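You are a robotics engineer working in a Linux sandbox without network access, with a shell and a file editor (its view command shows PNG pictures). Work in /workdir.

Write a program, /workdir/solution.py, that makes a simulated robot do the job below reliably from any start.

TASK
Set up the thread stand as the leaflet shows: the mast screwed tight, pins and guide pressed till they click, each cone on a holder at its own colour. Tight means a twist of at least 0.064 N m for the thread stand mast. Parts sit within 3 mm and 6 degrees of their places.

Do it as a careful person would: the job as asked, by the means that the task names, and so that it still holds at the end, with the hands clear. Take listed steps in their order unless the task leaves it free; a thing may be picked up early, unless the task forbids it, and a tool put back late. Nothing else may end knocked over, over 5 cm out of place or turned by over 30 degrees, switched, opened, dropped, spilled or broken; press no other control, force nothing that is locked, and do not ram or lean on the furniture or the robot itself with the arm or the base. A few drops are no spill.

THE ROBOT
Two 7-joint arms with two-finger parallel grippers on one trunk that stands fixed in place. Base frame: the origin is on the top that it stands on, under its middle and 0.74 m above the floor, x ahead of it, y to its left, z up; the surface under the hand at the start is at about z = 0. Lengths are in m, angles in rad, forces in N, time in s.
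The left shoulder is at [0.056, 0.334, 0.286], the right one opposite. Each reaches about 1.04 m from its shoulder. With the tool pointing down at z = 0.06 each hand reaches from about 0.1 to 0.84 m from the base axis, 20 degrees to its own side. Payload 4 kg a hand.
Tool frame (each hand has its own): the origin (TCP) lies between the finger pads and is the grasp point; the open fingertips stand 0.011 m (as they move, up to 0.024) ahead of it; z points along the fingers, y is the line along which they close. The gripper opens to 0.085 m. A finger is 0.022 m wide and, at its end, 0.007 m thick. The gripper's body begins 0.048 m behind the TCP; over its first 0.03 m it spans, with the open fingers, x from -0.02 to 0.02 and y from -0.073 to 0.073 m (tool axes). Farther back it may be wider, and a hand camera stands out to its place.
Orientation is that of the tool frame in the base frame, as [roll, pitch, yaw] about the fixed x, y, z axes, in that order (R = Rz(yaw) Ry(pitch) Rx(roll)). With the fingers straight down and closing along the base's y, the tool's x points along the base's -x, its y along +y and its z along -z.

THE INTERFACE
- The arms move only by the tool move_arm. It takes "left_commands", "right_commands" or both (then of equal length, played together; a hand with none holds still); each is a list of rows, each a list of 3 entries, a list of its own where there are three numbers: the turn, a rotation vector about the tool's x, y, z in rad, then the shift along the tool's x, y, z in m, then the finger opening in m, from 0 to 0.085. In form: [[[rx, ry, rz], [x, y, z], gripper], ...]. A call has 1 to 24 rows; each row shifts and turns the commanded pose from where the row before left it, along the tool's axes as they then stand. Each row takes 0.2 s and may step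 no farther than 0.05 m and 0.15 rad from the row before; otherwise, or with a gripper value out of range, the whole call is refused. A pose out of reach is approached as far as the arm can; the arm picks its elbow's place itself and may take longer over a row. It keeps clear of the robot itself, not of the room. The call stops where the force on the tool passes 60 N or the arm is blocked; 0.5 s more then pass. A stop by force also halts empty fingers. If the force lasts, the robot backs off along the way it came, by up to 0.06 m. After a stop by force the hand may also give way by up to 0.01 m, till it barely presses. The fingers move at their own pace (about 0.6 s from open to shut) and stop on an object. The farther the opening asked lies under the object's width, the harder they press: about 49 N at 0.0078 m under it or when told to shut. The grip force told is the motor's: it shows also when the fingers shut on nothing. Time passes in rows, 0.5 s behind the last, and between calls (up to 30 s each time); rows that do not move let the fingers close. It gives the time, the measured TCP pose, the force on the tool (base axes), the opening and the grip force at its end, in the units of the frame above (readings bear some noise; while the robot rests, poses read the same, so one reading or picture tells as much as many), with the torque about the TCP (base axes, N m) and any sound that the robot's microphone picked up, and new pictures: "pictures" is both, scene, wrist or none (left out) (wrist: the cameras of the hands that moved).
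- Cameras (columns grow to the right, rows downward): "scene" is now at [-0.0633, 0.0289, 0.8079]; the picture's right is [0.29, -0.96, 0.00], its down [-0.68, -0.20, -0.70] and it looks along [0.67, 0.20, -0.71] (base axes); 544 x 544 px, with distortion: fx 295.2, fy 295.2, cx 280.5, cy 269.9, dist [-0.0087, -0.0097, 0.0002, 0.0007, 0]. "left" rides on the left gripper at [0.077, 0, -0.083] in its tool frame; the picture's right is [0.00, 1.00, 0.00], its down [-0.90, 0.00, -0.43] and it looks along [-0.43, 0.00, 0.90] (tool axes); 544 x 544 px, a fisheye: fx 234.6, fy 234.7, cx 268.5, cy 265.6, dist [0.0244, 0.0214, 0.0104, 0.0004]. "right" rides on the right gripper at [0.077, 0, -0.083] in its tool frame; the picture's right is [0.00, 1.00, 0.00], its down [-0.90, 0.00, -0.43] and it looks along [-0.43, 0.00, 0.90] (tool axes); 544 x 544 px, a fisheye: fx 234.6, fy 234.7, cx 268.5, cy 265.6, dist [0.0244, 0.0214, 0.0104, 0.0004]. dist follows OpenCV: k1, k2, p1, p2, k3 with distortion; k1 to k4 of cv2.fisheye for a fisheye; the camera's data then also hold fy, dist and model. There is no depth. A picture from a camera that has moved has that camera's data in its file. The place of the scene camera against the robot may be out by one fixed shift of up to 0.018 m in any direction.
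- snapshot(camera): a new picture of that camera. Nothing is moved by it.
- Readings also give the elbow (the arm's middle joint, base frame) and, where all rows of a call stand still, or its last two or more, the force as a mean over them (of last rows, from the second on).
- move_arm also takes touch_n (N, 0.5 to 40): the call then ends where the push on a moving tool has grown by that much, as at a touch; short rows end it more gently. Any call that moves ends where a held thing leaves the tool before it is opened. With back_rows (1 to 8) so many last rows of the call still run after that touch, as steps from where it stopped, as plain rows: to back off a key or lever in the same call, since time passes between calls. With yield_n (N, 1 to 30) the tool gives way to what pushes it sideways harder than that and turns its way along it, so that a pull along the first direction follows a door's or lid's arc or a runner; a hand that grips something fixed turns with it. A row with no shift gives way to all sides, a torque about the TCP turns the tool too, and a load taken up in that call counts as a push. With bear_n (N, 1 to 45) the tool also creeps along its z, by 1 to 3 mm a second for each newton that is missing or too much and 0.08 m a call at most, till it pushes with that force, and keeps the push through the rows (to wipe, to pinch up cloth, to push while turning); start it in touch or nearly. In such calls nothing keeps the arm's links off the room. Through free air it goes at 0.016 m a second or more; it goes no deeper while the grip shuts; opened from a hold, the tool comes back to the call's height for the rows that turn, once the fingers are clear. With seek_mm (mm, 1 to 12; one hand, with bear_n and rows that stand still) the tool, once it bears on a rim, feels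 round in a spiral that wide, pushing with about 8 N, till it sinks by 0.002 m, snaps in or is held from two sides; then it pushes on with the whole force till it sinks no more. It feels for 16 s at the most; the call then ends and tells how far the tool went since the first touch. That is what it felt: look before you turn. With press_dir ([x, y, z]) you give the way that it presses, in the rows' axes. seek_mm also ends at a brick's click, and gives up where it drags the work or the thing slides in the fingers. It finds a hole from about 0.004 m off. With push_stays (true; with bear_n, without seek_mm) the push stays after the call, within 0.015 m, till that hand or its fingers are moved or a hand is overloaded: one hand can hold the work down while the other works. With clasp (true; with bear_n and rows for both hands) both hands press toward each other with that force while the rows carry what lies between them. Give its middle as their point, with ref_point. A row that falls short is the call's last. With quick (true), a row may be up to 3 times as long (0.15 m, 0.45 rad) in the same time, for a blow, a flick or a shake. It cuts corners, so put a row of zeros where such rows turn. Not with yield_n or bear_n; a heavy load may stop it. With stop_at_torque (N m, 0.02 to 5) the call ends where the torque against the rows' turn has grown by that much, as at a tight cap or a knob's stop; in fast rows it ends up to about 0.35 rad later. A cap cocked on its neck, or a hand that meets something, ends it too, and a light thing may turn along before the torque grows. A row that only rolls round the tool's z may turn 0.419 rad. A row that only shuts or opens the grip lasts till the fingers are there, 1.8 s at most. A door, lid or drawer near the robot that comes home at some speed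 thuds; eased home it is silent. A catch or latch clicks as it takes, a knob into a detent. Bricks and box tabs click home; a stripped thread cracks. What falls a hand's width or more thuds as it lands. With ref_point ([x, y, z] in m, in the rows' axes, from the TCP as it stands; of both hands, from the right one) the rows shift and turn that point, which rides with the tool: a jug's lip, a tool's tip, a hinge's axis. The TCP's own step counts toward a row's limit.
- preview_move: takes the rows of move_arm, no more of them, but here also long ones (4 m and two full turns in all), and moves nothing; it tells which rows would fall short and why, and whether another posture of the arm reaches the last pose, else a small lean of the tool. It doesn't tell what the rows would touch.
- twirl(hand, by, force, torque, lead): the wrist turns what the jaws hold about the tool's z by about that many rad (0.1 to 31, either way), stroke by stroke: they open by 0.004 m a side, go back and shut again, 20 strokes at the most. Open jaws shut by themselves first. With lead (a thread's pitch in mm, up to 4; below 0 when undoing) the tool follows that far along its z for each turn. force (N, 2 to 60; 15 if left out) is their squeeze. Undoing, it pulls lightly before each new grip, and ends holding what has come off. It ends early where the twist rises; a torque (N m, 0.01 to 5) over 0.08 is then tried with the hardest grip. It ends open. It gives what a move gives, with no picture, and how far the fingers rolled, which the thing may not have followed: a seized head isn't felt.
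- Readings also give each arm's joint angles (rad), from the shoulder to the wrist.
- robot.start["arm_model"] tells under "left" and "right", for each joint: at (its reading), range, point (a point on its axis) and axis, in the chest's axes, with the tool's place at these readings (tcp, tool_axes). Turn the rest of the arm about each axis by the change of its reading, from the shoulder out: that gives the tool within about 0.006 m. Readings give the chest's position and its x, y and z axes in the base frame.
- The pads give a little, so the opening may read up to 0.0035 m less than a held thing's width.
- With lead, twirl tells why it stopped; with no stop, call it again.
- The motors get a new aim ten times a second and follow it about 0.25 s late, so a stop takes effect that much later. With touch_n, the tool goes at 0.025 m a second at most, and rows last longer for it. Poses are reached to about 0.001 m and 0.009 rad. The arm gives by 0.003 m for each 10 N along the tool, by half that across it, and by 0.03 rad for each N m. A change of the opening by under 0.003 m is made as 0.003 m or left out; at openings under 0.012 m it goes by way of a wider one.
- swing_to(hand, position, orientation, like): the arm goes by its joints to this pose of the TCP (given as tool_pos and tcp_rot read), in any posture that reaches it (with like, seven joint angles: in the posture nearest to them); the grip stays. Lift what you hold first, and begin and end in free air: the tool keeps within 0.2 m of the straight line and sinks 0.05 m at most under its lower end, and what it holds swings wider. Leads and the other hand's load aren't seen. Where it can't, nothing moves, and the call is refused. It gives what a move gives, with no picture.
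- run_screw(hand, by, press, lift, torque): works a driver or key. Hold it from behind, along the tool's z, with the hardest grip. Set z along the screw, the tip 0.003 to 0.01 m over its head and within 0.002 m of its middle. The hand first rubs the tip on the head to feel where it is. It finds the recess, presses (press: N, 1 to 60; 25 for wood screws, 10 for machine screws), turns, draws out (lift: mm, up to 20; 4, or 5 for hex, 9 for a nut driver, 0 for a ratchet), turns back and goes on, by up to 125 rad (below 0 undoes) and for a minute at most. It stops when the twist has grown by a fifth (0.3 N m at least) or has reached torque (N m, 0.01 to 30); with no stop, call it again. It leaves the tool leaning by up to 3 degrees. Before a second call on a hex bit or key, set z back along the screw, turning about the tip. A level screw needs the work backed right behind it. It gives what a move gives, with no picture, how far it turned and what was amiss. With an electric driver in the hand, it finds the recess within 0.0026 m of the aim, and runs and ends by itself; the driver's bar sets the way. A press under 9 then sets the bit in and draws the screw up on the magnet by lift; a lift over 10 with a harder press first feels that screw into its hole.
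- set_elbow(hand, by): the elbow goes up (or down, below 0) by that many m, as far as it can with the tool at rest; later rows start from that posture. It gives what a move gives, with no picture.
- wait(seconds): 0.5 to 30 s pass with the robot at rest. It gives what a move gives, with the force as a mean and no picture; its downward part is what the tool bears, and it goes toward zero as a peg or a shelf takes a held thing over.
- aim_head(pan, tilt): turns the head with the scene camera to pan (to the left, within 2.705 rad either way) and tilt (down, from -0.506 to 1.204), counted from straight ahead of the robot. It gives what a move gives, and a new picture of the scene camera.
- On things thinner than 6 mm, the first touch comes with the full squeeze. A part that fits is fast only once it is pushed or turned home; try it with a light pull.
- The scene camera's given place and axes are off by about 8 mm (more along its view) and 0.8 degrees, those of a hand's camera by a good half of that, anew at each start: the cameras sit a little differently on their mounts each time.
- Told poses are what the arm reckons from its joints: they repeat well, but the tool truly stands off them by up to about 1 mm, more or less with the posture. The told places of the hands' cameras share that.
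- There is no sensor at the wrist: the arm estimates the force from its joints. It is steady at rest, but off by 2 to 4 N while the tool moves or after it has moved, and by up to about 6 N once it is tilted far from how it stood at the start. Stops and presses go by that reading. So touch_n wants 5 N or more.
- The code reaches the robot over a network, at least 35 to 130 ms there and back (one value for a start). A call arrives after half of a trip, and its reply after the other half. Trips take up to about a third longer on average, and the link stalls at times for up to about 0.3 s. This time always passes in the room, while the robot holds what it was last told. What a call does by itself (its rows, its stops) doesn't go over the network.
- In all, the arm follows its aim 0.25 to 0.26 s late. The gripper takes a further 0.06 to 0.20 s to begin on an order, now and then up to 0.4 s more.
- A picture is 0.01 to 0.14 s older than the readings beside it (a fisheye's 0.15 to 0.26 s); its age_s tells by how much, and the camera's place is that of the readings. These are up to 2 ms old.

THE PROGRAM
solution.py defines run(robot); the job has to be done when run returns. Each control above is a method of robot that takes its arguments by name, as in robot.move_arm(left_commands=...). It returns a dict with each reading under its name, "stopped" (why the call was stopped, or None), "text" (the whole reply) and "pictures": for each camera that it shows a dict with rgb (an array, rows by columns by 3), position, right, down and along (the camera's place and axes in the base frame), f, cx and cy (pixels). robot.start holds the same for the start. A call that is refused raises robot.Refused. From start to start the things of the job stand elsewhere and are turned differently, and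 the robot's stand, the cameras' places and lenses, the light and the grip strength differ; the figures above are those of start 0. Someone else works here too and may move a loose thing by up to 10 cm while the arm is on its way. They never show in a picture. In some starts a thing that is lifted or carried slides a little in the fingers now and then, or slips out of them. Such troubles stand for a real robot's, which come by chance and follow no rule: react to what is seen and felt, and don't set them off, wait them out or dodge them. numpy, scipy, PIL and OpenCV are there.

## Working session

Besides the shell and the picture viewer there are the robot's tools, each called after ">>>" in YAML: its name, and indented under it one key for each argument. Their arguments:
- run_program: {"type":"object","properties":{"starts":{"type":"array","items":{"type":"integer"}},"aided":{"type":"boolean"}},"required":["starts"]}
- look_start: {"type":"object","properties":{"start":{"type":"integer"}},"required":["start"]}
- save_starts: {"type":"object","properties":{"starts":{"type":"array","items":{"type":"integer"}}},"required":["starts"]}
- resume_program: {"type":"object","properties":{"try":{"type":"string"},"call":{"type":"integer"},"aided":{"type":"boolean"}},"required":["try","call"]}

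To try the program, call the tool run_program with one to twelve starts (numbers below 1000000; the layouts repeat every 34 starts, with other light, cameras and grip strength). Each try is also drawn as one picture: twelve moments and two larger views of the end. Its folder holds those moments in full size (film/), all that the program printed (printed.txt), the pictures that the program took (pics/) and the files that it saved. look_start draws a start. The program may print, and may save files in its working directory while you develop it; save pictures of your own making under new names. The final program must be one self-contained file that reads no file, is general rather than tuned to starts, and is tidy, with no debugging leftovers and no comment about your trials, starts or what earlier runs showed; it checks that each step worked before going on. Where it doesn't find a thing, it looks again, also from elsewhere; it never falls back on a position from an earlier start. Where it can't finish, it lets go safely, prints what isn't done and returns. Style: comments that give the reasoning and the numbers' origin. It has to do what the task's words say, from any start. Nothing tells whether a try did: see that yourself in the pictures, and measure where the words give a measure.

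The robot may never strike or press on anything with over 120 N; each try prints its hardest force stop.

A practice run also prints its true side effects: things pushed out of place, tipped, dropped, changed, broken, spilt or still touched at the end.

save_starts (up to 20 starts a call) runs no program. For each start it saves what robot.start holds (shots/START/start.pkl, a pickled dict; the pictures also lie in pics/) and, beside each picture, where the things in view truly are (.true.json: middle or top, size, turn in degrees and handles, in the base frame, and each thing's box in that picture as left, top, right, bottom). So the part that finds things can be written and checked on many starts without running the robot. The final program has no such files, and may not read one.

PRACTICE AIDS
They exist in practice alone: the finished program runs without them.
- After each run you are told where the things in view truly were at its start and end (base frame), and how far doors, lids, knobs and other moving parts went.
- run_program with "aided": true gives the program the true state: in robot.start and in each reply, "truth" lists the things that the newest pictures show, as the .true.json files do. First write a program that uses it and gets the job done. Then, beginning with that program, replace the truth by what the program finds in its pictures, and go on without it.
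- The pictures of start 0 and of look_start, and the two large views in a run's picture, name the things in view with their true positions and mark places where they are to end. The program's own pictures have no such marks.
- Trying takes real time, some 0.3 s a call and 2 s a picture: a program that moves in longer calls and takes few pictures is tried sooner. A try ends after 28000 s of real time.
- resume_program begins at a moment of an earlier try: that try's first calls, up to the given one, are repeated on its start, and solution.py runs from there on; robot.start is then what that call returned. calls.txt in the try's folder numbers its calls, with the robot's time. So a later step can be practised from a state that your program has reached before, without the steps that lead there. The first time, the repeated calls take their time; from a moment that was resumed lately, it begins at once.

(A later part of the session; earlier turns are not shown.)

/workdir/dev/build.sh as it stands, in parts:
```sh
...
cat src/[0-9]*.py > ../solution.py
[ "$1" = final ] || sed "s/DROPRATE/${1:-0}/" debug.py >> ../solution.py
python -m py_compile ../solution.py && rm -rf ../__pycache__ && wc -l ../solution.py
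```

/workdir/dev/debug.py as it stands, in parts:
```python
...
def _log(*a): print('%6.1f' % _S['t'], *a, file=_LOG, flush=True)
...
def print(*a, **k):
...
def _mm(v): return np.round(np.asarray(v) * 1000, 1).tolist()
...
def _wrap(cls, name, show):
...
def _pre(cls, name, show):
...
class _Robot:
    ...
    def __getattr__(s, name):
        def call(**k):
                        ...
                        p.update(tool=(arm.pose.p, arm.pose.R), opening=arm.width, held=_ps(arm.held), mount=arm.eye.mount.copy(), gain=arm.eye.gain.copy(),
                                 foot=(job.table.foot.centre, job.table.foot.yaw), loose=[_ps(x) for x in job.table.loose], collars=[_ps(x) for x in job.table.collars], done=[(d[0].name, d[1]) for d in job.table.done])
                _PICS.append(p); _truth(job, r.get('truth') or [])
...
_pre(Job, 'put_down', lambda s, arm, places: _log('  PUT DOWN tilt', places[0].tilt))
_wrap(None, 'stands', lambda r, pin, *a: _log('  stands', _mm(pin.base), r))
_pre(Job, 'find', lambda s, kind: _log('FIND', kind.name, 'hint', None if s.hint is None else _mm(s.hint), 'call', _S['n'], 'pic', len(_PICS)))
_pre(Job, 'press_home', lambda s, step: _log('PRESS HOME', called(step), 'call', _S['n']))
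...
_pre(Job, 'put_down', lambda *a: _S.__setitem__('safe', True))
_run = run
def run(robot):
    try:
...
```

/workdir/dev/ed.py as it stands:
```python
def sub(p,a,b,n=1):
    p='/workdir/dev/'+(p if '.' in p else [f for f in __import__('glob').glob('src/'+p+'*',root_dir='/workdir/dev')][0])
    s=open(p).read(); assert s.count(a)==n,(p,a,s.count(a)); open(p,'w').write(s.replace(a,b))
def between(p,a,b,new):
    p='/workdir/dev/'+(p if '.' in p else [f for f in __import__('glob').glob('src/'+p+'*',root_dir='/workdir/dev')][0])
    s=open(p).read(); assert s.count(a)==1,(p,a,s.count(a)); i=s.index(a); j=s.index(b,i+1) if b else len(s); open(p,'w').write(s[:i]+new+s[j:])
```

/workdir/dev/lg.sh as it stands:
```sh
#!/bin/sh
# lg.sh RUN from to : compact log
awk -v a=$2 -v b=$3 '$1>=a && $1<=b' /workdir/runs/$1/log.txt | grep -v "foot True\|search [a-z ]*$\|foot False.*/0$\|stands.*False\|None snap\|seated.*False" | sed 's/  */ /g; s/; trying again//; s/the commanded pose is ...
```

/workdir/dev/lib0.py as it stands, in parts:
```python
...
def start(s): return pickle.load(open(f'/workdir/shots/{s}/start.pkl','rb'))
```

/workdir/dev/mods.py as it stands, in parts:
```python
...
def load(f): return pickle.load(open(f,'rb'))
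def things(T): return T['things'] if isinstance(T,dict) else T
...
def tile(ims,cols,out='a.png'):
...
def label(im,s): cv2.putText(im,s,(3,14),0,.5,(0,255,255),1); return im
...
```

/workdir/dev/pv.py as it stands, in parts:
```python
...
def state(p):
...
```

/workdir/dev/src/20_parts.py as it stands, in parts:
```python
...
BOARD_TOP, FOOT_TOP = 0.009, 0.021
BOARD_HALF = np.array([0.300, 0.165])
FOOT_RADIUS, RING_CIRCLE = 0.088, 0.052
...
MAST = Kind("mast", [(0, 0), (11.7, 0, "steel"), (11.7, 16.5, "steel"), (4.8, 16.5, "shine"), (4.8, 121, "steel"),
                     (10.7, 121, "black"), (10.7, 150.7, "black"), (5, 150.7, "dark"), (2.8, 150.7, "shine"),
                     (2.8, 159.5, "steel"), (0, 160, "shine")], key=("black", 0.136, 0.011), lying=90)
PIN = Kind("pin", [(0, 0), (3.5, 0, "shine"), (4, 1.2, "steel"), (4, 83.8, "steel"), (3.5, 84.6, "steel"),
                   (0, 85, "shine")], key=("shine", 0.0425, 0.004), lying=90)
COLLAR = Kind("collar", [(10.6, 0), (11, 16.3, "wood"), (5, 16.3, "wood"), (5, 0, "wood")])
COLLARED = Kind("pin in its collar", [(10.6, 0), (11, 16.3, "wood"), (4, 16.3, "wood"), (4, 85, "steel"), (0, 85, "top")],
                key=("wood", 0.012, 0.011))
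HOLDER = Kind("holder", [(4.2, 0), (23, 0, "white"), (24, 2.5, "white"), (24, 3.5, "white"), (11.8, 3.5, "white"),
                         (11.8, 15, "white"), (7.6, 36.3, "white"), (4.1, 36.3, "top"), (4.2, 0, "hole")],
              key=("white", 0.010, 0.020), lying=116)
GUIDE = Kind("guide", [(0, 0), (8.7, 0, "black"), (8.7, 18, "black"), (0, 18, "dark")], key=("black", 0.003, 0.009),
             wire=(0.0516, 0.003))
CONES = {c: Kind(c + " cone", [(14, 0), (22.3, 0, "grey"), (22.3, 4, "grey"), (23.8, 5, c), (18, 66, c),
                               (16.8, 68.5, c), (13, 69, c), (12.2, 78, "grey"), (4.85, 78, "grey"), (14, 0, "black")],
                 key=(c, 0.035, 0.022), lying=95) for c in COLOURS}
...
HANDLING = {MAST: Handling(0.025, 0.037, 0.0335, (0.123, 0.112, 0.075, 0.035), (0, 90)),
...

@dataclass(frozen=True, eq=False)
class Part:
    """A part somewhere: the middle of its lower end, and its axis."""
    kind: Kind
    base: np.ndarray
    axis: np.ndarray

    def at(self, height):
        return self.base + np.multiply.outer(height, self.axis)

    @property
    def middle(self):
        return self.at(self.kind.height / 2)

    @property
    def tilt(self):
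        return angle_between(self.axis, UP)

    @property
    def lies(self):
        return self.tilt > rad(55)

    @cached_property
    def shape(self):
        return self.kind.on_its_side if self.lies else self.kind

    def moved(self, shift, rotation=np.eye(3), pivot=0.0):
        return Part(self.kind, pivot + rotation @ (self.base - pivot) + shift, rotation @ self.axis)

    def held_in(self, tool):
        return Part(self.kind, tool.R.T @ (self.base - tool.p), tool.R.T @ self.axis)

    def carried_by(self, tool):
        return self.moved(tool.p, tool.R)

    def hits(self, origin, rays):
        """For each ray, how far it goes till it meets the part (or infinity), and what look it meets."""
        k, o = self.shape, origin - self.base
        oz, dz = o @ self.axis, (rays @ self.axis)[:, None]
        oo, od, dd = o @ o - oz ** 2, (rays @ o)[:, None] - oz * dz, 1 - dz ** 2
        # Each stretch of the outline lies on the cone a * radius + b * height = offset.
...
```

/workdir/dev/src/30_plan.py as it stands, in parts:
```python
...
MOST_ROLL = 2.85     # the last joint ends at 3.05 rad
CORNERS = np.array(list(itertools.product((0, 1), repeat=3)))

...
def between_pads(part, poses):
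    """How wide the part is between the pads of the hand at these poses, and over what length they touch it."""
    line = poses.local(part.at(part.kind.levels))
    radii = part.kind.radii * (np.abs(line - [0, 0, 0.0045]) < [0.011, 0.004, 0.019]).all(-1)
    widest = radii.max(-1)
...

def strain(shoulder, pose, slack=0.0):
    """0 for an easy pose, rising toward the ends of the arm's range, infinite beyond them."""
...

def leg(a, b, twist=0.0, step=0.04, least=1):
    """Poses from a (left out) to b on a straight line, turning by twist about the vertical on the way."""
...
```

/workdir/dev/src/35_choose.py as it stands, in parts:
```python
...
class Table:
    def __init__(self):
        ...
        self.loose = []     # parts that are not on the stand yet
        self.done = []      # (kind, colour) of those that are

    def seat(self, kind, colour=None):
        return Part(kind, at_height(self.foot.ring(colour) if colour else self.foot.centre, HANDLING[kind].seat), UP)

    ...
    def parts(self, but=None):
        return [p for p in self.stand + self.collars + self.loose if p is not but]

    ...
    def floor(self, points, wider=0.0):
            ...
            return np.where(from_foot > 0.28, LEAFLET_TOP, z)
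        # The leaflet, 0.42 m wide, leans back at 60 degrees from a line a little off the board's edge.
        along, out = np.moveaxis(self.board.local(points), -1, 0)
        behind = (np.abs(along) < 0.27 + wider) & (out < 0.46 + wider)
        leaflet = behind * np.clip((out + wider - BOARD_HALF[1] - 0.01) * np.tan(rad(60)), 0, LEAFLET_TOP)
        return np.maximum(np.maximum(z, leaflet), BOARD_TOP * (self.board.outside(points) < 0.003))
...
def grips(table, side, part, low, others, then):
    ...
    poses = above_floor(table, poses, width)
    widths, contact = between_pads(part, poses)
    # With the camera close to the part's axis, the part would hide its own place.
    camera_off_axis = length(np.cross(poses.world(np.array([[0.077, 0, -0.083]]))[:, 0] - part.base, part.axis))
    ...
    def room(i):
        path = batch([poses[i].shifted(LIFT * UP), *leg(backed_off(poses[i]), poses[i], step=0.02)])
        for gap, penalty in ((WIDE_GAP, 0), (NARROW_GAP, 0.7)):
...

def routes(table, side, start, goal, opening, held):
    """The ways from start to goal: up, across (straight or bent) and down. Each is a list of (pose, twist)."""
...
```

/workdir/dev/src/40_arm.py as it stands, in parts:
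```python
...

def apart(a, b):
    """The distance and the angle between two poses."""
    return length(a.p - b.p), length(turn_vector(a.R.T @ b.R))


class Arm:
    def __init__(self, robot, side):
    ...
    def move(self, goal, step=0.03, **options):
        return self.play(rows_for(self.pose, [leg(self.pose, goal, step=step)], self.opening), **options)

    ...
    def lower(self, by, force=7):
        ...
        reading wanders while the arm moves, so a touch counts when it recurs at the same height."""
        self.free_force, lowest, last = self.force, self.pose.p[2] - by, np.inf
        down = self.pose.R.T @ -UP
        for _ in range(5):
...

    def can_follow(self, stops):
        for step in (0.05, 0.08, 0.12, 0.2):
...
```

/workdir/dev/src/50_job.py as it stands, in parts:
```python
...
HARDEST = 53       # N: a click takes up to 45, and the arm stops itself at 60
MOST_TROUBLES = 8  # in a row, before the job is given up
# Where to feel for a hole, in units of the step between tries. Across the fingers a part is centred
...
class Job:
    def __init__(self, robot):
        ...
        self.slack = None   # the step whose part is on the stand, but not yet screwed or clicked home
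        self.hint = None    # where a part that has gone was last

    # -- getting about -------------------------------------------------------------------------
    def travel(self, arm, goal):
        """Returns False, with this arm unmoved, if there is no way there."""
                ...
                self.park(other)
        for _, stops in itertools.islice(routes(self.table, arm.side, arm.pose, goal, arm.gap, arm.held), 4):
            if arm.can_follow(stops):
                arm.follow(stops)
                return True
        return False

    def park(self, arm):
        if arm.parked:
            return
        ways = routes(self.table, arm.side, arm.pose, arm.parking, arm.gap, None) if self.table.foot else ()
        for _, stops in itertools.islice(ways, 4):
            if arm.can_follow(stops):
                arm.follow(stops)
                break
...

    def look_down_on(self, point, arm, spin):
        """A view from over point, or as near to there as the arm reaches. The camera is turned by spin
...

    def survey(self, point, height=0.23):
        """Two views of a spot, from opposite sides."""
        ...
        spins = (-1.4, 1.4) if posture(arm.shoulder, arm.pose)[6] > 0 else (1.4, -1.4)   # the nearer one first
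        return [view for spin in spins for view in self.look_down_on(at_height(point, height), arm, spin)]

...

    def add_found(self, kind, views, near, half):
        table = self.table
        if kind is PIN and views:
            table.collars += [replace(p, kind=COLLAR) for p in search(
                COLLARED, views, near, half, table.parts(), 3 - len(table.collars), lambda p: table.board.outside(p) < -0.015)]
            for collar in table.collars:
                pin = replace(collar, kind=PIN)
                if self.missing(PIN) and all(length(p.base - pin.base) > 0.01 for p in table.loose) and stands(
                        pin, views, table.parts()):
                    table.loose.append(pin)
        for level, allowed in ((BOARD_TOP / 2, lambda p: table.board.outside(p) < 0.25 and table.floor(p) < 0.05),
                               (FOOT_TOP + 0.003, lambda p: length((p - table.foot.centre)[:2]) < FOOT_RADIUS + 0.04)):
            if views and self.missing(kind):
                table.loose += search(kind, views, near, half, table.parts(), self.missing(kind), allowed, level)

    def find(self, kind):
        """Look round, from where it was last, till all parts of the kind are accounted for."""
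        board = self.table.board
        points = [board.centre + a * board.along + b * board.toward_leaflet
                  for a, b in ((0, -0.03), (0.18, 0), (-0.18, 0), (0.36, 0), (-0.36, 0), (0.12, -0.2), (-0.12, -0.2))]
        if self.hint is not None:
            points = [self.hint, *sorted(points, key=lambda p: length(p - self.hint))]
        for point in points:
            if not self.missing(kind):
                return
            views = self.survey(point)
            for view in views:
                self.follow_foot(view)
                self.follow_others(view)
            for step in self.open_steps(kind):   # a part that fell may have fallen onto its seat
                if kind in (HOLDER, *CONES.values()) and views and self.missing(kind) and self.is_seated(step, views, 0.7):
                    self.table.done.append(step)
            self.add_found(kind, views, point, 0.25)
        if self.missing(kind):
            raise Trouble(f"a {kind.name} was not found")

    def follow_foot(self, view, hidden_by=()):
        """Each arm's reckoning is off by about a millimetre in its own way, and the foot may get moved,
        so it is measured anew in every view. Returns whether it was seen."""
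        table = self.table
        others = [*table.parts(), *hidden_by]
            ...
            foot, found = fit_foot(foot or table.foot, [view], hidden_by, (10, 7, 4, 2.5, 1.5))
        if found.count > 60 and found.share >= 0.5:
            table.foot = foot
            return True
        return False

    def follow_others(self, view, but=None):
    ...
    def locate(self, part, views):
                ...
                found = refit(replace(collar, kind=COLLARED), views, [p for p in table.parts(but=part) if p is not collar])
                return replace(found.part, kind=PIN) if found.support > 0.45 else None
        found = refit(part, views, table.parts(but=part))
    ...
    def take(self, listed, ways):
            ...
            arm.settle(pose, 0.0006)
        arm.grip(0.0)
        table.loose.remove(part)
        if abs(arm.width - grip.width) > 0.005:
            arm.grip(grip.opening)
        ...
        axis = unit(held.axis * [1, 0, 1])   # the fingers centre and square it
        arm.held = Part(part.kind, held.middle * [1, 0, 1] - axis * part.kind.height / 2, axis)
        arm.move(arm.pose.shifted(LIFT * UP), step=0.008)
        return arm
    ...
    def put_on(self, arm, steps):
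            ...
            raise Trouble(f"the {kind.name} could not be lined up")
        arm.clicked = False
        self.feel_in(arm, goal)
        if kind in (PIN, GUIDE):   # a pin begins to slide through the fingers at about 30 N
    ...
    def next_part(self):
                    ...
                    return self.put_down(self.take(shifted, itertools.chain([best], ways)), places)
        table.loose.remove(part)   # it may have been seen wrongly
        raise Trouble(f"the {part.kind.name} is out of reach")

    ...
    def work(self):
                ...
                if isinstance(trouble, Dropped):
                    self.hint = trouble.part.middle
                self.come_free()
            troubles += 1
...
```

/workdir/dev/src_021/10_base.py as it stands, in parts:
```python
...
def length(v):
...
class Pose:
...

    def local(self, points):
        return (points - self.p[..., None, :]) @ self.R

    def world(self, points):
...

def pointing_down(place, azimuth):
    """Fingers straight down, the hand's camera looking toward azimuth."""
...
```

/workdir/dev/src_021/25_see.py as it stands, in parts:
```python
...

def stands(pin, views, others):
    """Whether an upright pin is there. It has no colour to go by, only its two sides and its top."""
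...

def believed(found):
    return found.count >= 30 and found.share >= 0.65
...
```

```bash
cd /workdir/dev; cat > st.py <<'E'
from pv import *
class R: start={f'{s}_{k}':v for s in ('left','right') for k,v in dict(tcp_rot=[3.14,0,3.14],tool_pos=[.4,0,.3],grip_width=.08,force=[0,0,0]).items()}
_C={}
def pics(run):
    if run not in _C: _C[run]=load(f'/workdir/runs/{run}/pics.pkl')
    return _C[run]
def job_at(run,time_,grasp=False):
    P=pics(run); i=max(i for i,p in enumerate(P) if p['t']<=time_ and 'foot' in p); p=P[i]
    v,t,h=state(p); b=[x for q in P for x in things(q['truth'] or []) if 'board' in x['name']][0]
    t.board=Board(np.r_[b['centre'][:2],BOARD_TOP],heading(rad(b['yaw'])),heading(rad(b['yaw']+90)))
    j=Job(R); j.table=t; j.workers=j.arms
    for a in j.arms:
        a.parked=a.side!=p['hand']; a.pose=a.parking
        if not a.parked: arm=a
    arm.pose=v.tool; arm.eye=v.eye; arm.width=p['opening']
    if h: arm.held=h.held_in(v.tool)
    if grasp:
        part=min(t.loose,key=lambda q:length(q.surface-arm.pose.p).min()); t.loose.remove(part); arm.held=part.held_in(arm.pose)
        arm.width=between_pads(part,arm.pose)[0]; arm.pose=arm.pose.shifted(LIFT*UP)
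    return j,arm,v,i
E
cat > t13.py <<'E'
from st import *
import mods
for run,tm in [('022_start21',233),('022_start5',828),('022_start12',1175),('022_start25',1035),('022_start9',516)]:
    j,arm,v,i=job_at(run,tm,True); t=j.table; k=arm.held.kind
    print(run,k.name,arm.side,'r %.2f'%length((arm.pose.p-arm.shoulder)[:2]),'q',np.round(posture(arm.shoulder,arm.pose),2),'strain %.2f'%strain(arm.shoulder,arm.pose,.15),
      'clear %.3f head %.3f'%(clearance(batch([arm.pose]),arm.gap,t.obstacles(t.parts()),arm.held),t.headroom(arm.side,batch([arm.pose]),arm.gap,arm.held)))
    for places in [[j.place_for(s) for s in j.open_steps(k)]]+[j.free_places(k,tl) for tl in rad(HANDLING[k].put_down)]:
        out=[]
        for c,pose,place in itertools.islice(j.ways_to_put(arm,arm.held,places),3):
            goal=pose.shifted(UP*(place.depth+HOVER)); t0=time.time(); r=next(routes(t,arm.side,arm.pose,goal,arm.gap,arm.held),NO_WAY)
            out.append('%.1f q%s st%.1f cl%.3f -> %.1f z%s %.0fs'%(c,np.round(posture(arm.shoulder,goal)[[0,4,5,6]],1),strain(arm.shoulder,goal),clearance(batch([goal]),arm.gap,t.obstacles(t.parts()),arm.held),r[0],r[1] and np.round(r[1][1][0].p[2],2),time.time()-t0))
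        print('   tilt %.0f'%np.degrees(places[0].tilt),*out[:2],sep=' | ')
E
python t13.py
```

```text
022_start21 mast left r 0.76 q [-0.42  1.19 -0.    0.59 -0.04  1.15  1.74] strain 0.59 clear 0.000 head 0.038
   tilt 0 | 0.0 q[-0.1 -1.4  1.7 -0.6] st0.0 cl0.030 -> inf zNone 0s | 0.1 q[-0.1 -1.5  1.6 -0.4] st0.1 cl0.030 -> inf zNone 0s
   tilt 0 | 0.0 q[-0.  -1.3  1.6 -0. ] st0.0 cl0.021 -> inf zNone 0s | 0.0 q[ 0.6 -1.1  1.5  0.1] st0.0 cl0.029 -> inf zNone 0s
   tilt 90 | 0.1 q[-0.8  0.   1.1 -0.2] st0.0 cl0.030 -> inf zNone 0s | 0.3 q[-0.8 -0.   0.5  0.2] st0.0 cl0.012 -> inf zNone 0s
022_start5 yellow cone left r 0.24 q [ 0.02  0.48  0.    2.4  -0.69  0.61 -1.77] strain 0.65 clear 0.030 head 0.040
   tilt 0 | 0.0 q[-0.  -1.4  1.7  2.4] st0.0 cl0.018 -> inf zNone 0s | 0.4 q[-0.  -1.5  1.6  2.6] st0.2 cl0.018 -> inf zNone 0s
   tilt 0
   tilt 18 | 0.5 q[ 0.2 -0.8  1.7  2.7] st0.4 cl0.030 -> inf zNone 0s | 0.6 q[ 0.2 -0.7  1.8  2.7] st0.6 cl0.030 -> inf zNone 0s
   tilt 95 | 0.5 q[-0.9  0.1  0.6  2.6] st0.1 cl0.026 -> 1.1 z0.18 0s | 0.6 q[-0.8 -0.1  0.6 -2.7] st0.2 cl0.028 -> 0.3 z0.18 0s
022_start12 yellow cone right r 0.56 q [ 1.73  0.75  0.    1.61 -0.35  0.66 -1.92] strain 0.00 clear 0.000 head 0.022
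   tilt 0
   tilt 0
   tilt 18
   tilt 95 | 0.0 q[0.9 0.  1.3 0.1] st0.0 cl0.030 -> inf zNone 0s | 0.1 q[ 0.9 -0.   1.3 -0.1] st0.0 cl0.030 -> inf zNone 0s
022_start25 guide right r 0.48 q [0.41 0.69 0.   1.61 0.09 0.93 1.34] strain 0.00 clear 0.000 head 0.026
   tilt 0 | 0.0 q[ 0.7 -0.1  1.4  2.4] st0.0 cl0.026 -> inf zNone 0s | 0.0 q[ 0.7 -0.1  1.1  1. ] st0.0 cl0.026 -> inf zNone 0s
   tilt 0 | 0.0 q[ 0.8  0.   1.  -0.1] st0.0 cl0.030 -> inf zNone 0s | 0.0 q[ 0.7  0.1  1.  -0.8] st0.0 cl0.030 -> inf zNone 0s
022_start9 mast left r 0.77 q [-0.4   1.18 -0.    0.67 -0.41  1.09  2.54] strain 0.37 clear 0.003 head 0.042
   tilt 0 | 0.1 q[-0.2 -1.5  1.6 -0.6] st0.1 cl0.030 -> inf zNone 0s | 0.1 q[-0.2 -1.4  1.8 -0.8] st0.1 cl0.030 -> inf zNone 0s
   tilt 0 | 0.0 q[ 0.  -1.3  1.6 -0.2] st0.0 cl0.030 -> inf zNone 0s | 0.0 q[-0.3 -1.3  1.6 -0.3] st0.0 cl0.030 -> inf zNone 0s
   tilt 90 | 0.0 q[-0.9 -0.   0.7  0.1] st0.0 cl0.030 -> 1.4 z0.21 0s | 0.0 q[-1.   0.   0.7 -0.1] st0.0 cl0.030 -> 1.4 z0.21 0s
```

```bash
cd /workdir/dev; cat > t14.py <<'E'
from st import *
P=pics('022_start32'); ims=[]
for i in (26,30,34,38):
    v,t,h=state(P[i]); part=[q for q in t.loose if q.kind is PIN and q.lies][0]
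    tr=[x for x in things(P[i]['truth']) if x['name']=='spool pin' and x['tilt']>50][0]
    c=v.tool.world(hand_corners(0.008).reshape(8,-1,3)[:,[0,3]].reshape(-1,3))
    print(i,'open',P[i]['opening'],'slant %.0f'%np.degrees(slant(v.tool)),'y.z %.2f'%v.tool.R[2,1],'lowest %.4f'%c[:,2].min(),'true mid in tool',v.tool.local(np.array([tr['centre']]))*1000,'est',v.tool.local(part.middle[None])*1000,between_pads(part,v.tool))
    ims.append(cv2.resize(np.ascontiguousarray(P[i]['rgb'][200:400,170:370,::-1]),(400,400),interpolation=cv2.INTER_CUBIC))
tile(ims,4)
E
python t14.py
```

```text
26 open 0.0192 slant 25 y.z -0.21 lowest 0.0109 true mid in tool [[19.9052  1.2616 36.8804]] est [[18.9807  2.7167 36.1682]] (np.float64(0.0), np.float64(0.0))
30 open 0.0192 slant 19 y.z 0.21 lowest 0.0116 true mid in tool [[22.2851 -4.5586 33.3175]] est [[21.5035 -3.7739 33.2855]] (np.float64(0.0), np.float64(0.0))
34 open 0.0192 slant 25 y.z -0.21 lowest 0.0106 true mid in tool [[21.1561  1.0807 37.0381]] est [[20.1223  2.8738 36.2103]] (np.float64(0.0), np.float64(0.0))
38 open 0.0189 slant 25 y.z 0.21 lowest 0.0108 true mid in tool [[20.8042 -2.8165 36.5918]] est [[19.5731 -2.7534 36.1163]] (np.float64(0.0), np.float64(0.0))
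```

View /workdir/dev/a.png

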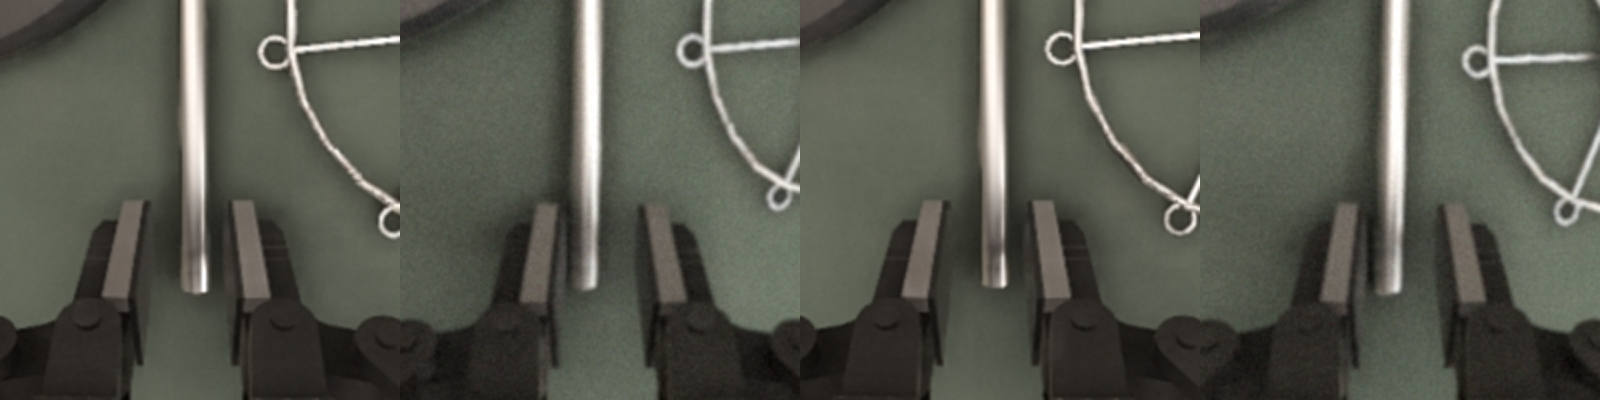

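```bash
cd /workdir/dev; ./lg.sh 022_start9 130 700 | grep -v "NO TRAV\|stands\|search .* cone\|search holder" | sed -n 3,60p | cut -c1-125; grep "foot True" ../runs/022_start9/log.txt | awk '{gsub(/[\[\],]/,""); if ($4*$4+$5*$5>4) print}' | head; ./lg.sh 022_start5 935 960; grep -n "956.1" ../runs/022_start5/log.txt
```

```text
 133.8 search pin in its collar | pin in its collar [691.7, -96.5, 51.5] tilt 0.0 | pin in its collar [616.4, -21.3, 51.5] ti
 133.8 TAKE mast [730.8, -137.9, 89.0] tilt 0.0 call 99 pic 15 real 152
 147.4 locate ([0.3, -0.0, -0.0], 0.0) fit 0.80/0.82/149
 153.9 locate ([-0.0, 0.1, 0.0], 0.0) fit 0.81/0.84/331
 157.7 took right width 0.0219 slant 15 held [36.4, 0.0, 144.5] [-0.264 0. -0.965]
 162.2 call 117 move_arm (test) the held thing left the tool thud 
 162.2 ## the mast slipped out of the fingers
 163.2 FIND mast hint [573.9, -112.5, 202.3] call 118 pic 17
 171.6 TRUE new place thread stand mast [0.662, -0.072, 0.024] tilt 96 yaw 107.0
 224.0 search mast | mast [660.4, -73.1, 24.9] tilt 95.8
 224.0 TAKE mast [660.4, -73.1, 24.9] tilt 95.8 call 156 pic 25 real 269
 250.1 locate ([1.9, 0.2, -4.2], 90.0) fit 0.38/0.56/151
 261.9 locate ([0.4, 0.1, 0.0], 90.0) fit 0.31/0.54/334
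 268.6 took left width 0.0216 slant 24 held [-133.2, 0.0, 16.9] [ 1. -0. -0.]
 270.6 call 188 move_arm (test) the held thing left the tool None 
 270.6 ## the mast slipped out of the fingers
 272.2 FIND mast hint [663.0, -74.4, 85.3] call 189 pic 27
 276.6 TRUE new place thread stand mast [0.667, -0.085, 0.024] tilt 95 yaw -49.0
 440.4 ## a mast was not found
 443.7 FIND mast hint [663.0, -74.4, 85.3] call 287 pic 43
 473.3 search mast | mast [665.2, -85.6, 24.8] tilt 94.1
 473.3 TAKE mast [665.2, -85.6, 24.8] tilt 94.1 call 306 pic 47 real 551
 500.3 locate ([1.4, -0.0, -0.5], 94.4) fit 0.48/0.57/180
 508.4 locate ([0.2, 0.3, 0.6], 95.4) fit 0.38/0.45/435
 516.1 took left width 0.0213 slant 24 held [133.8, 0.0, 19.3] [-1. 0. 0.005]
 516.1 ## there is no way to carry the mast there
 518.2 PUT DOWN tilt 0.0
 518.2 PUT DOWN tilt 1.5707963267948966
 529.7 TRUE load off [-0.8, 0.5, 0.7] tilt 91/90
 529.7 load pic 49 moved [0.2, 0.0, 0.9] 0.1 deg support 0.32 -> 0.46/226
 540.0 lower 7 True at [389.7, -152.8, 20.3] push 1.5 click False
 542.6 TAKE mast [350.1, -84.1, 20.7] tilt 90.0 call 348 pic 50 real 641
 564.9 TRUE new place thread stand mast [0.35, -0.082, 0.021] tilt 90 yaw 30.0
 564.9 locate ([-0.4, 1.2, 0.0], 90.0) fit 0.65/0.71/193
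 572.2 locate ([-0.2, -0.3, -0.0], 90.0) fit 0.51/0.59/463
 576.0 took right width 0.0216 slant 30 held [117.0, 0.0, 86.5] [-0.866 0. -0.5 ]
 586.3 TRUE load off [0.3, -0.8, -0.1] tilt 1/0
 586.3 load pic 52 moved [0.4, 0.1, 0.1] 0.0 deg support 0.71 -> 0.82/120
 592.0 TRUE load off [-0.1, -1.3, -0.3] tilt 1/0
 592.0 load pic 53 moved [-0.0, 0.6, 0.2] 0.1 deg support 0.64 -> 0.78/121
 600.2 lower 7 True at [506.9, -100.6, 29.7] push 0.8 click False
 612.9 TRUE new place thread stand mast [0.508, -0.101, 0.11] tilt 0 yaw -45.0
 684.2 call 403 twirl None None 16.057
 250.1   foot True 1.9 1.7 0.82/0.82/192
 440.4   foot True 2.4 -3.2 0.50/0.53/145
 458.7   foot True -3.7 2.8 0.91/0.91/407
 500.3   foot True 1.4 1.7 0.97/0.97/217
 564.9   foot True -2.0 -1.5 0.88/0.89/421
 942.0   foot True 2.0 -0.5 0.89/0.90/160
1272.0   foot True 1.8 1.4 0.88/0.88/140
1330.0   foot True -1.8 -1.5 0.85/0.85/164
1452.9   foot True -2.3 0.0 0.86/0.86/191
 936.2 locate ([0.1, 0.1, 0.0], 95.0) fit 0.78/0.86/367
 939.6 took left width 0.042 slant 36 held [-34.6, 0.0, 31.0] [ 0.928 -0. -0.373]
 956.1 TRUE load off [-0.8, 1.2, 3.7] tilt 1/0
 956.1 load pic 62 moved [-0.4, 0.7, 1.1] 0.1 deg support 0.30 -> 0.66/176
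 956.1 foot False [0.0, 0.0] 0.75/0.75/56
 956.1 ## the stand is not where it was
 957.9 PUT DOWN tilt 0.0
186: 956.1   TRUE load off [-0.8, 1.2, 3.7] tilt 1/0
187: 956.1   load pic 62 moved [-0.4, 0.7, 1.1] 0.1 deg support 0.30 -> 0.66/176
188: 956.1   foot False [0.0, 0.0] 0.75/0.75/56
189: 956.1 ## the stand is not where it was; trying again
```

```bash
cd /workdir/dev; cat > t15.py <<'E'
from st import *
P=pics('022_start9'); ims=[]
for i in (17,18,27,28,46,47):
    v,t,h=state(P[i]); tr=[x for x in things(P[i]['truth']) if x['name'].endswith('mast')]
    if not tr: continue
    u=v.pixels(np.array(tr[0]['centre'])); M=np.array([[1.6,0,150-1.6*u[0]],[0,1.6,150-1.6*u[1]]])
    ims.append(label(cv2.warpAffine(np.ascontiguousarray(P[i]['rgb'][:,:,::-1]),M,(300,300),flags=cv2.INTER_CUBIC),str(i)))
ims.append(cv2.resize(np.ascontiguousarray(pics('022_start5')[62]['rgb'][:,:,::-1]),(300,300),interpolation=cv2.INTER_AREA))
ims.append(cv2.resize(np.ascontiguousarray(pics('022_start14')[52]['rgb'][:,:,::-1]),(300,300),interpolation=cv2.INTER_AREA))
tile(ims,4)
E
python t15.py
```

```text
(no output)
```

View /workdir/dev/a.png

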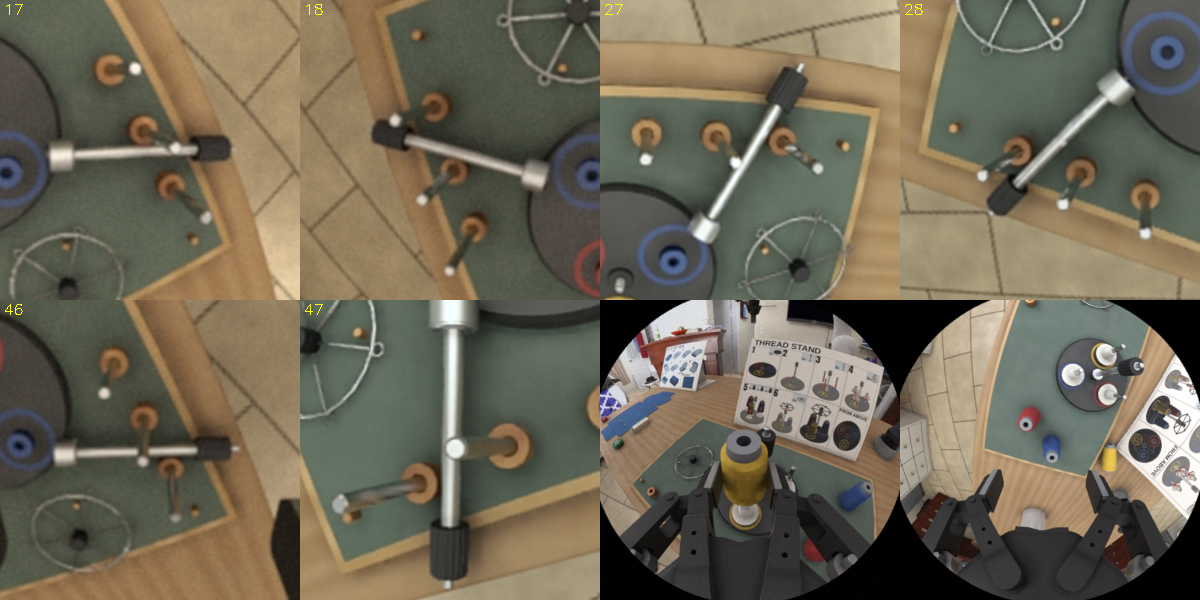

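```bash
cd /workdir/dev; python - <<'E'
from ed import *
# ---- base
sub('10','''    def local(self, points):
        return (points - self.p[..., None, :]) @ self.R
''','''    def thinned(self, step):
        """Every step-th of a batch, ending with its last."""
        return self[(len(self) - 1) % step::step]

    def local(self, points):
        return (points - self.p[..., None, :]) @ self.R
''')
sub('10','''def pointing_down(place''','''def apart(a, b):
    """The distance and the angle between two poses."""
    return length(a.p - b.p), length(turn_vector(np.swapaxes(a.R, -1, -2) @ b.R))


def pointing_down(place''')
between('40','def apart(a, b):','class Arm:','')
# ---- plan
sub('30',"radii = part.kind.radii * (np.abs(line - [0, 0, 0.0045]) < [0.011, 0.004, 0.019]).all(-1)",
        "radii = part.kind.radii * (np.abs(line - [0, 0, 0.004]) < [0.011, 0.002, 0.018]).all(-1)   # less their ends")
sub('30','''def strain(shoulder''','''def reached(shoulder, q):
    """The reverse of posture."""
    upper = about(UP, q[..., 0]) @ about([0, 1, 0], q[..., 1])
    fore = upper @ about([0, 1, 0], q[..., 3])
    R = fore @ Rotation.from_euler("ZYZ", q[..., 4:]).as_matrix() * [-1, -1, 1]
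    return Pose(shoulder + UPPER_ARM * upper[..., 2] + FOREARM * fore[..., 2] + WRIST_TO_TCP * R[..., 2], R)


def strain(shoulder''')
between('30','def leg(',None,'''def steps_for(a, b, step):
    """A row may turn by 0.15 rad or shift by 0.05 m, so 3 rad count as a metre."""
    shift, angle = apart(a, b)
    return max(np.max(shift), np.max(angle) / 3, 1e-6) / step


def line(a, b, step):
    """Poses on the straight way from a (left out) to b."""
    s = np.linspace(0, 1, int(np.ceil(steps_for(a, b, step))) + 1)[1:]
    return Pose(a.p + np.outer(s, b.p - a.p), a.R @ turn(np.outer(s, turn_vector(a.R.T @ b.R))))


def arc(shoulder, a, b, bend):
    """Poses FINE apart from a (left out) to b. The tool turns as with all joints moving evenly, so that
    none runs into its end. Its place follows them too or, given a bend, a line bowed out by that much."""
    def at(s):
        poses = reached(shoulder, np.outer(1 - s, posture(shoulder, a)) + np.outer(s, posture(shoulder, b)))
        return poses if bend is None else Pose(a.p + np.outer(s, b.p - a.p) + np.outer(np.sin(np.pi * s), bend), poses.R)

    coarse = at(np.linspace(0, 1, 17))
    return at(np.linspace(0, 1, int(16 * steps_for(coarse[:-1], coarse[1:], FINE)) + 2)[1:])


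def rows_for(start, poses, opening):
    return [[turn_vector(a.R.T @ b.R).tolist(), (a.R.T @ (b.p - a.p)).tolist(), float(opening)]
            for a, b in itertools.pairwise([start, *poses])]
''')
sub('30',"CORNERS = np.array","FINE = 0.0135        # between the poses of a way at which the room is checked\nCORNERS = np.array")
sub('30',"    line = poses.local(part.at(part.kind.levels))\n    radii = part.kind.radii * (np.abs(line -","    axis = poses.local(part.at(part.kind.levels))\n    radii = part.kind.radii * (np.abs(axis -")
# ---- choose
sub('35',"*leg(backed_off(poses[i]), poses[i], step=0.02)])","*line(backed_off(poses[i]), poses[i], 0.02)])")
sub('35',"    widths, contact = between_pads(part, poses)\n","    # A lying pin is so low that the fingers go on down till they touch what it lies on.\n    widths, contact = between_pads(part, poses.shifted(-0.002 * UP) if part.kind is PIN and part.lies else poses)\n")
between('35','def routes(',None,'''@dataclass(frozen=True, eq=False)
class Route:
    top: Pose      # up to here,
    across: Pose   # along these,
    goal: Pose     # and down to here


def routes(table, side, start, goal, opening, held):
    shoulder, around = SHOULDERS[side], table.obstacles(table.parts())

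    def inward(point):
        return unit(at_height(shoulder - point, 0))

    def raised(pose, level):
        """Straight up or, at the end of the reach, also toward the shoulder."""
        rise = max(level - pose.p[2], 0)
        higher = [pose.shifted(rise * share * (UP + pull * inward(pose.p)))
                  for share in (1, 0.75, 0.5, 0.25) for pull in (0, 0.3, 0.8)]
        return [*higher, pose][np.argmax([*np.isfinite(strain(shoulder, batch(higher))), True])]

    choices, costs, level = [], [], max(start.p[2], goal.p[2])
    back, aside = inward((start.p + goal.p) / 2), unit(np.cross(UP, goal.p - start.p))
    for rise in (0, 0.03, 0.06, 0.10, 0.15, 0.21):
        a, b = (raised(q, min(level + rise, 0.37)) for q in (start, goal))
        for bend in (0 * UP, None, 0.05 * aside, -0.05 * aside, 0.12 * aside, -0.12 * aside, 0.15 * back + 0.08 * UP):
            poses = arc(shoulder, a, b, bend)
            height = poses.p[:, 2].max() - level   # a load is kept low, so that it can't fall far
            choices.append(Route(a, poses, goal))
            costs.append(0.007 * len(poses) + (7 if held else 1) * height + (0.05 if bend is None else length(bend))
                         + 0.2 * strain(shoulder, poses, slack=0.15).mean())

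    def room(poses):
        points = around[around[:, 2] > poses.p[:, 2].min() - (0.19 if held else 0.06)]
        return min(clearance(poses, opening, points, held), table.headroom(side, poses, opening, held))

    hemmed_in = room(batch([start])) < 0.004   # then up is the way out, however tight

    def rest(i):
        route = choices[i]
        cost = crowding(room(route.across), 0.024)
        if np.isfinite(cost):
            cost += crowding(room(line(route.across[-1], goal, FINE)), 0.006)
            cost += 0 if hemmed_in else crowding(room(line(start, route.top, FINE)), 0.006)
        return cost, route

    return in_order(np.array(costs), rest)
''')
sub('35',"        self.done = []      # (kind, colour) of those that are\n","""        self.done = []      # (kind, colour) of those that are
        self.given_up = []  # what was taken for a part, but can't be reached
        self.leaflet_line = BOARD_HALF[1] + 0.01   # it stands no nearer to the board's middle than this
""")
sub('35',"self.stand + self.collars + self.loose if p is not but]","self.stand + self.collars + self.loose + self.given_up if p is not but]")
sub('35',"np.clip((out + wider - BOARD_HALF[1] - 0.01) * np.tan(rad(60)), 0, LEAFLET_TOP)","np.clip((out + wider - self.leaflet_line) * np.tan(rad(60)), 0, LEAFLET_TOP)")
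sub('35',"leans back at 60 degrees from a line a little off the board's edge.","leans back at 60 degrees from a line along the board.")
# ---- arm
sub('40',"rows_for(self.pose, [leg(self.pose, goal, step=step)], self.opening)","rows_for(self.pose, line(self.pose, goal, step), self.opening)")
between('40','    def can_follow(','    @property\n    def parking','''    def can_follow(self, route):
        poses = [route.top, *route.across.thinned(max(4, len(route.across) // 21 + 1)), route.goal]
        preview = self.robot.preview_move(**{self.side + "_commands": rows_for(self.pose, poses, self.opening)})
        return "every row is in reach" in preview["text"]

    def follow(self, route):
        """Up, across and down in separate calls: the arm would cut the corners of a single one."""
        stride, end, goal = 2 if self.held else 3, route.across[-1], route.goal
        if apart(self.pose, route.top)[0] > 0.002:
            self.move(route.top, stride * FINE)
        self.play(rows_for(self.pose, route.across.thinned(stride), self.opening))
        shift, angle = apart(self.pose, end)
        if shift > 0.015 or angle > 0.08:
            raise Trouble(f"the {self.side} arm fell short of its way")
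        self.settle(end, 0.002)
        if length(end.p - goal.p) > 0.06:
            self.move(goal.shifted(0.04 * unit(end.p - goal.p)), stride * FINE)
        if apart(self.pose, goal)[0] > 0.002:
            self.feel_to(goal)
        self.settle(goal, 0.001)

''')
# ---- see
between('25','def stands(','def believed','')
# ---- job
sub('50','''        for _, stops in itertools.islice(routes(self.table, arm.side, arm.pose, goal, arm.gap, arm.held), 4):
            if arm.can_follow(stops):
                arm.follow(stops)
                return True
        return False
''','''        return self.go(arm, goal)

    def go(self, arm, goal):
        for _, route in itertools.islice(routes(self.table, arm.side, arm.pose, goal, arm.gap, arm.held), 5):
            if arm.can_follow(route):
                arm.follow(route)
                return True
        return False
''')
between('50','    def park(self, arm):','    def look_down_on','''    def park(self, arm):
        if not arm.parked:
            if not (self.table.foot and self.go(arm, arm.parking)):
                arm.climb()
            arm.swing_home()

''')
between('50','    def add_found(','    def follow_foot','''    def add_found(self, kind, views, near, half):
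        """Search the views for what is missing of a kind: on and round the board, then in unlikelier places."""
        table, board = self.table, self.table.board

        def in_reach(point):
            return min(length((point - arm.shoulder)[:2]) for arm in self.workers) < 0.88

        def on_stand(point):
            return length((point - table.foot.centre)[:2]) < FOOT_RADIUS + 0.04

        if kind is PIN and views:
            for pin in search(COLLARED, views, near, half, table.parts(), 3 - len(table.collars),
                              lambda p: board.outside(p) < -0.015):
                table.collars.append(replace(pin, kind=COLLAR))
                table.loose.append(replace(pin, kind=PIN))
        places = [(BOARD_TOP / 2, lambda p: board.outside(p) < 0.25 and table.floor(p) < 0.03 and in_reach(p)),
                  (FOOT_TOP + 0.003, on_stand),
                  (0.0, lambda p: table.floor(p) >= 0.03 and board.outside(p) < 0.12)]   # at the leaflet's edge
        places += [(0.11, on_stand)] * (kind is GUIDE)   # on top of the cones
        for level, allowed in places:
            if views and self.missing(kind) > 0:
                for part in search(kind, views, near, half, table.parts(), self.missing(kind), allowed, level):
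                    table.loose.append(part)
                    if (table.floor(part.surface) > part.surface[:, 2] + 0.012).any() and not on_stand(part.middle):
                        table.leaflet_line = max(table.leaflet_line, board.local(part.surface)[:, 1].max())

    def find(self, kind):
        """Look round, from where it was last, till all parts of the kind are accounted for."""
        board = self.table.board
        points = [board.centre + a * board.along + b * board.toward_leaflet
                  for a, b in ((0, -0.03), (0.18, 0), (-0.18, 0), (0.36, 0), (-0.36, 0), (0.12, -0.2), (-0.12, -0.2))]
        if self.hint is not None:
            points = [self.hint, *sorted(points, key=lambda p: length(p - self.hint))]
        askew = self.random.uniform(-0.04, 0.04, 3) * self.searched   # a second round must see things otherwise
        self.searched = True
        for point in points:
            views = self.survey(point + askew, 0.23 + askew[2], 20 * askew[0])
            for view in views:
                self.follow_foot(view)
                self.follow_others(view)
            for step in self.open_steps(kind):   # a part that fell may have fallen onto its seat
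                if kind in (HOLDER, *CONES.values()) and views and self.missing(kind) and self.is_seated(step, views, 0.7):
                    self.table.done.append(step)
            self.add_found(kind, views, point, 0.3)
            if self.missing(kind) <= 0:
                self.searched = False
                return
        raise Trouble(f"a {kind.name} was not found")

    def note_drop(self, part):
        """What slips out right over its seat or collar has most likely gone in. The next step will check."""
        table, self.hint = self.table, part.middle
        for step in self.open_steps(part.kind):
            if part.kind in (MAST, PIN, GUIDE) and length((table.seat(*step).base - part.base)[:2]) < 0.015:
                table.done.append(step)
                self.slack = step
        for collar in table.collars:
            filled = any(length(p.base - collar.base) < 0.01 for p in table.loose)
            if part.kind is PIN and not filled and length((collar.base - part.base)[:2]) < 0.025:
                table.loose.append(replace(collar, kind=PIN))

''')
sub('50','''    def survey(self, point, height=0.23):''','''    def survey(self, point, height=0.23, turned=0.0):''')
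sub('50',"self.look_down_on(at_height(point, height), arm, spin)]","self.look_down_on(at_height(point, height), arm, spin + turned)]")
sub('50',"        self.hint = None    # where a part that has gone was last\n","        self.hint = None    # where a part that has gone was last\n        self.searched = False   # a whole round of looking has just failed\n        self.random = np.random.default_rng(0)\n")
sub('50','''so it is measured anew in every view. Returns whether it was seen."""''','''so it is measured anew in every view. Returns False if the view shows that it has gone."""''')
sub('50','''        if found.count > 60 and found.share >= 0.5:
            table.foot = foot
            return True
        return False
''','''        if found.count > 40 and found.share >= (0.5 if found.count > 100 else 0.65):
            table.foot = foot
        return found.share >= 0.5 or found.count <= 100
''')
sub('50',"                return replace(found.part, kind=PIN) if found.support > 0.45 else None","                return replace(found.part, kind=PIN) if found.share > 0.45 else None")
sub('50','''        arm.grip(0.0)
        table.loose.remove(part)
''','''        if part.kind is PIN and part.lies:
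            arm.lower(0.004)
            arm.ease()
            arm.nudge(0.001)
        arm.grip(0.0)
        table.loose.remove(part)
''')
sub('50',"        arm.held = Part(part.kind, held.middle * [1, 0, 1] - axis * part.kind.height / 2, axis)\n","        arm.held = Part(part.kind, held.middle * [1, 0, 1] - axis * part.kind.height / 2, axis)\n")
sub('40',"        self.free_force, lowest, last = self.force, self.pose.p[2] - by, np.inf\n","        self.free_force, self.clicked, lowest, last = self.force, False, self.pose.p[2] - by, np.inf\n")
sub('50',"        arm.clicked = False\n        self.feel_in","        self.feel_in")
sub('50',"        arm.clicked = False\n        felt","        felt")
sub('50',"        table.loose.remove(part)   # it may have been seen wrongly\n","        table.loose.remove(part)   # it may have been something else\n        table.given_up.append(part)\n")
sub('50',"                    self.hint = trouble.part.middle\n","                    self.note_drop(trouble.part)\n")
sub('50',"MOST_TROUBLES = 8  #","MOST_TROUBLES = 12  #")
sub('debug.py',"_wrap(None, 'stands', lambda r, pin, *a: _log('  stands', _mm(pin.base), r))\n","")
sub('debug.py',"done=[(d[0].name, d[1]) for d in job.table.done])","done=[(d[0].name, d[1]) for d in job.table.done], board=job.table.board and (job.table.board.centre, job.table.board.along, job.table.board.toward_leaflet))")
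sub('debug.py',"_run = run\n","_pre(Arm, 'follow', lambda s, r: s.held and _log('  route top %.3f rows %d' % (r.across.p[:, 2].max(), len(r.across))))\n_wrap(Arm, 'grip', lambda r, s, o: o == 0 and _log('  shut', s.width))\n_run = run\n")
sub('t13.py',"np.round(r[1][1][0].p[2],2)","np.round(r[1].across.p[:,2].max(),2)")
E
grep -n "leg(\|twist_between\|stands(" src/[0-9]*.py; python t13.py | cut -c1-170
```

```text
022_start21 mast left r 0.76 q [-0.42  1.19 -0.    0.59 -0.04  1.15  1.74] strain 0.59 clear 0.000 head 0.038
   tilt 0 | 0.0 q[-0.1 -1.4  1.7 -0.6] st0.0 cl0.030 -> 0.9 z0.23 0s | 0.1 q[-0.1 -1.5  1.6 -0.4] st0.1 cl0.030 -> 0.9 z0.23 0s
   tilt 0 | 0.0 q[-0.  -1.3  1.6 -0. ] st0.0 cl0.021 -> 1.2 z0.23 0s | 0.0 q[ 0.6 -1.1  1.5  0.1] st0.0 cl0.029 -> 0.9 z0.2 0s
   tilt 90 | 0.1 q[-0.8  0.   1.1 -0.2] st0.0 cl0.030 -> 1.0 z0.17 0s | 0.3 q[-0.8 -0.   0.5  0.2] st0.0 cl0.012 -> 0.9 z0.17 0s
022_start5 yellow cone left r 0.24 q [ 0.02  0.48  0.    2.4  -0.69  0.61 -1.77] strain 0.65 clear 0.030 head 0.040
   tilt 0
   tilt 0
   tilt 18 | 0.5 q[ 0.2 -0.8  1.7  2.7] st0.4 cl0.030 -> 0.8 z0.08 0s | 0.6 q[ 0.2 -0.7  1.8  2.7] st0.6 cl0.030 -> 0.8 z0.08 0s
   tilt 95 | 0.5 q[-0.9  0.1  0.6  2.6] st0.1 cl0.026 -> 1.5 z0.11 1s | 0.6 q[-0.8 -0.1  0.6 -2.7] st0.2 cl0.028 -> 0.9 z0.18 0s
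022_start12 yellow cone right r 0.56 q [ 1.73  0.75  0.    1.61 -0.35  0.66 -1.92] strain 0.00 clear 0.000 head 0.022
   tilt 0
   tilt 0
   tilt 18
   tilt 95 | 0.0 q[0.9 0.  1.3 0.1] st0.0 cl0.030 -> inf zNone 0s | 0.1 q[ 0.9 -0.   1.3 -0.1] st0.0 cl0.030 -> inf zNone 0s
022_start25 guide right r 0.48 q [0.41 0.69 0.   1.61 0.09 0.93 1.34] strain 0.00 clear 0.000 head 0.026
   tilt 0 | 0.0 q[ 0.7 -0.1  1.4  2.4] st0.0 cl0.026 -> 0.1 z0.24 0s | 0.0 q[ 0.7 -0.1  1.1  1. ] st0.0 cl0.026 -> 0.1 z0.24 0s
   tilt 0 | 0.0 q[ 0.8  0.   1.  -0.1] st0.0 cl0.030 -> 2.0 z0.24 1s | 0.0 q[ 0.7  0.1  1.  -0.8] st0.0 cl0.030 -> 2.3 z0.3 1s
022_start9 mast left r 0.77 q [-0.4   1.18 -0.    0.67 -0.41  1.09  2.54] strain 0.37 clear 0.003 head 0.042
   tilt 0 | 0.1 q[-0.2 -1.5  1.6 -0.6] st0.1 cl0.030 -> 0.9 z0.2 0s | 0.1 q[-0.2 -1.4  1.8 -0.8] st0.1 cl0.030 -> 1.0 z0.23 0s
   tilt 0 | 0.0 q[ 0.  -1.3  1.6 -0.2] st0.0 cl0.030 -> 0.8 z0.17 0s | 0.0 q[-0.3 -1.3  1.6 -0.3] st0.0 cl0.030 -> 0.9 z0.17 0s
   tilt 90 | 0.0 q[-0.9 -0.   0.7  0.1] st0.0 cl0.030 -> 1.0 z0.14 0s | 0.0 q[-1.   0.   0.7 -0.1] st0.0 cl0.030 -> 1.1 z0.14 0s
```

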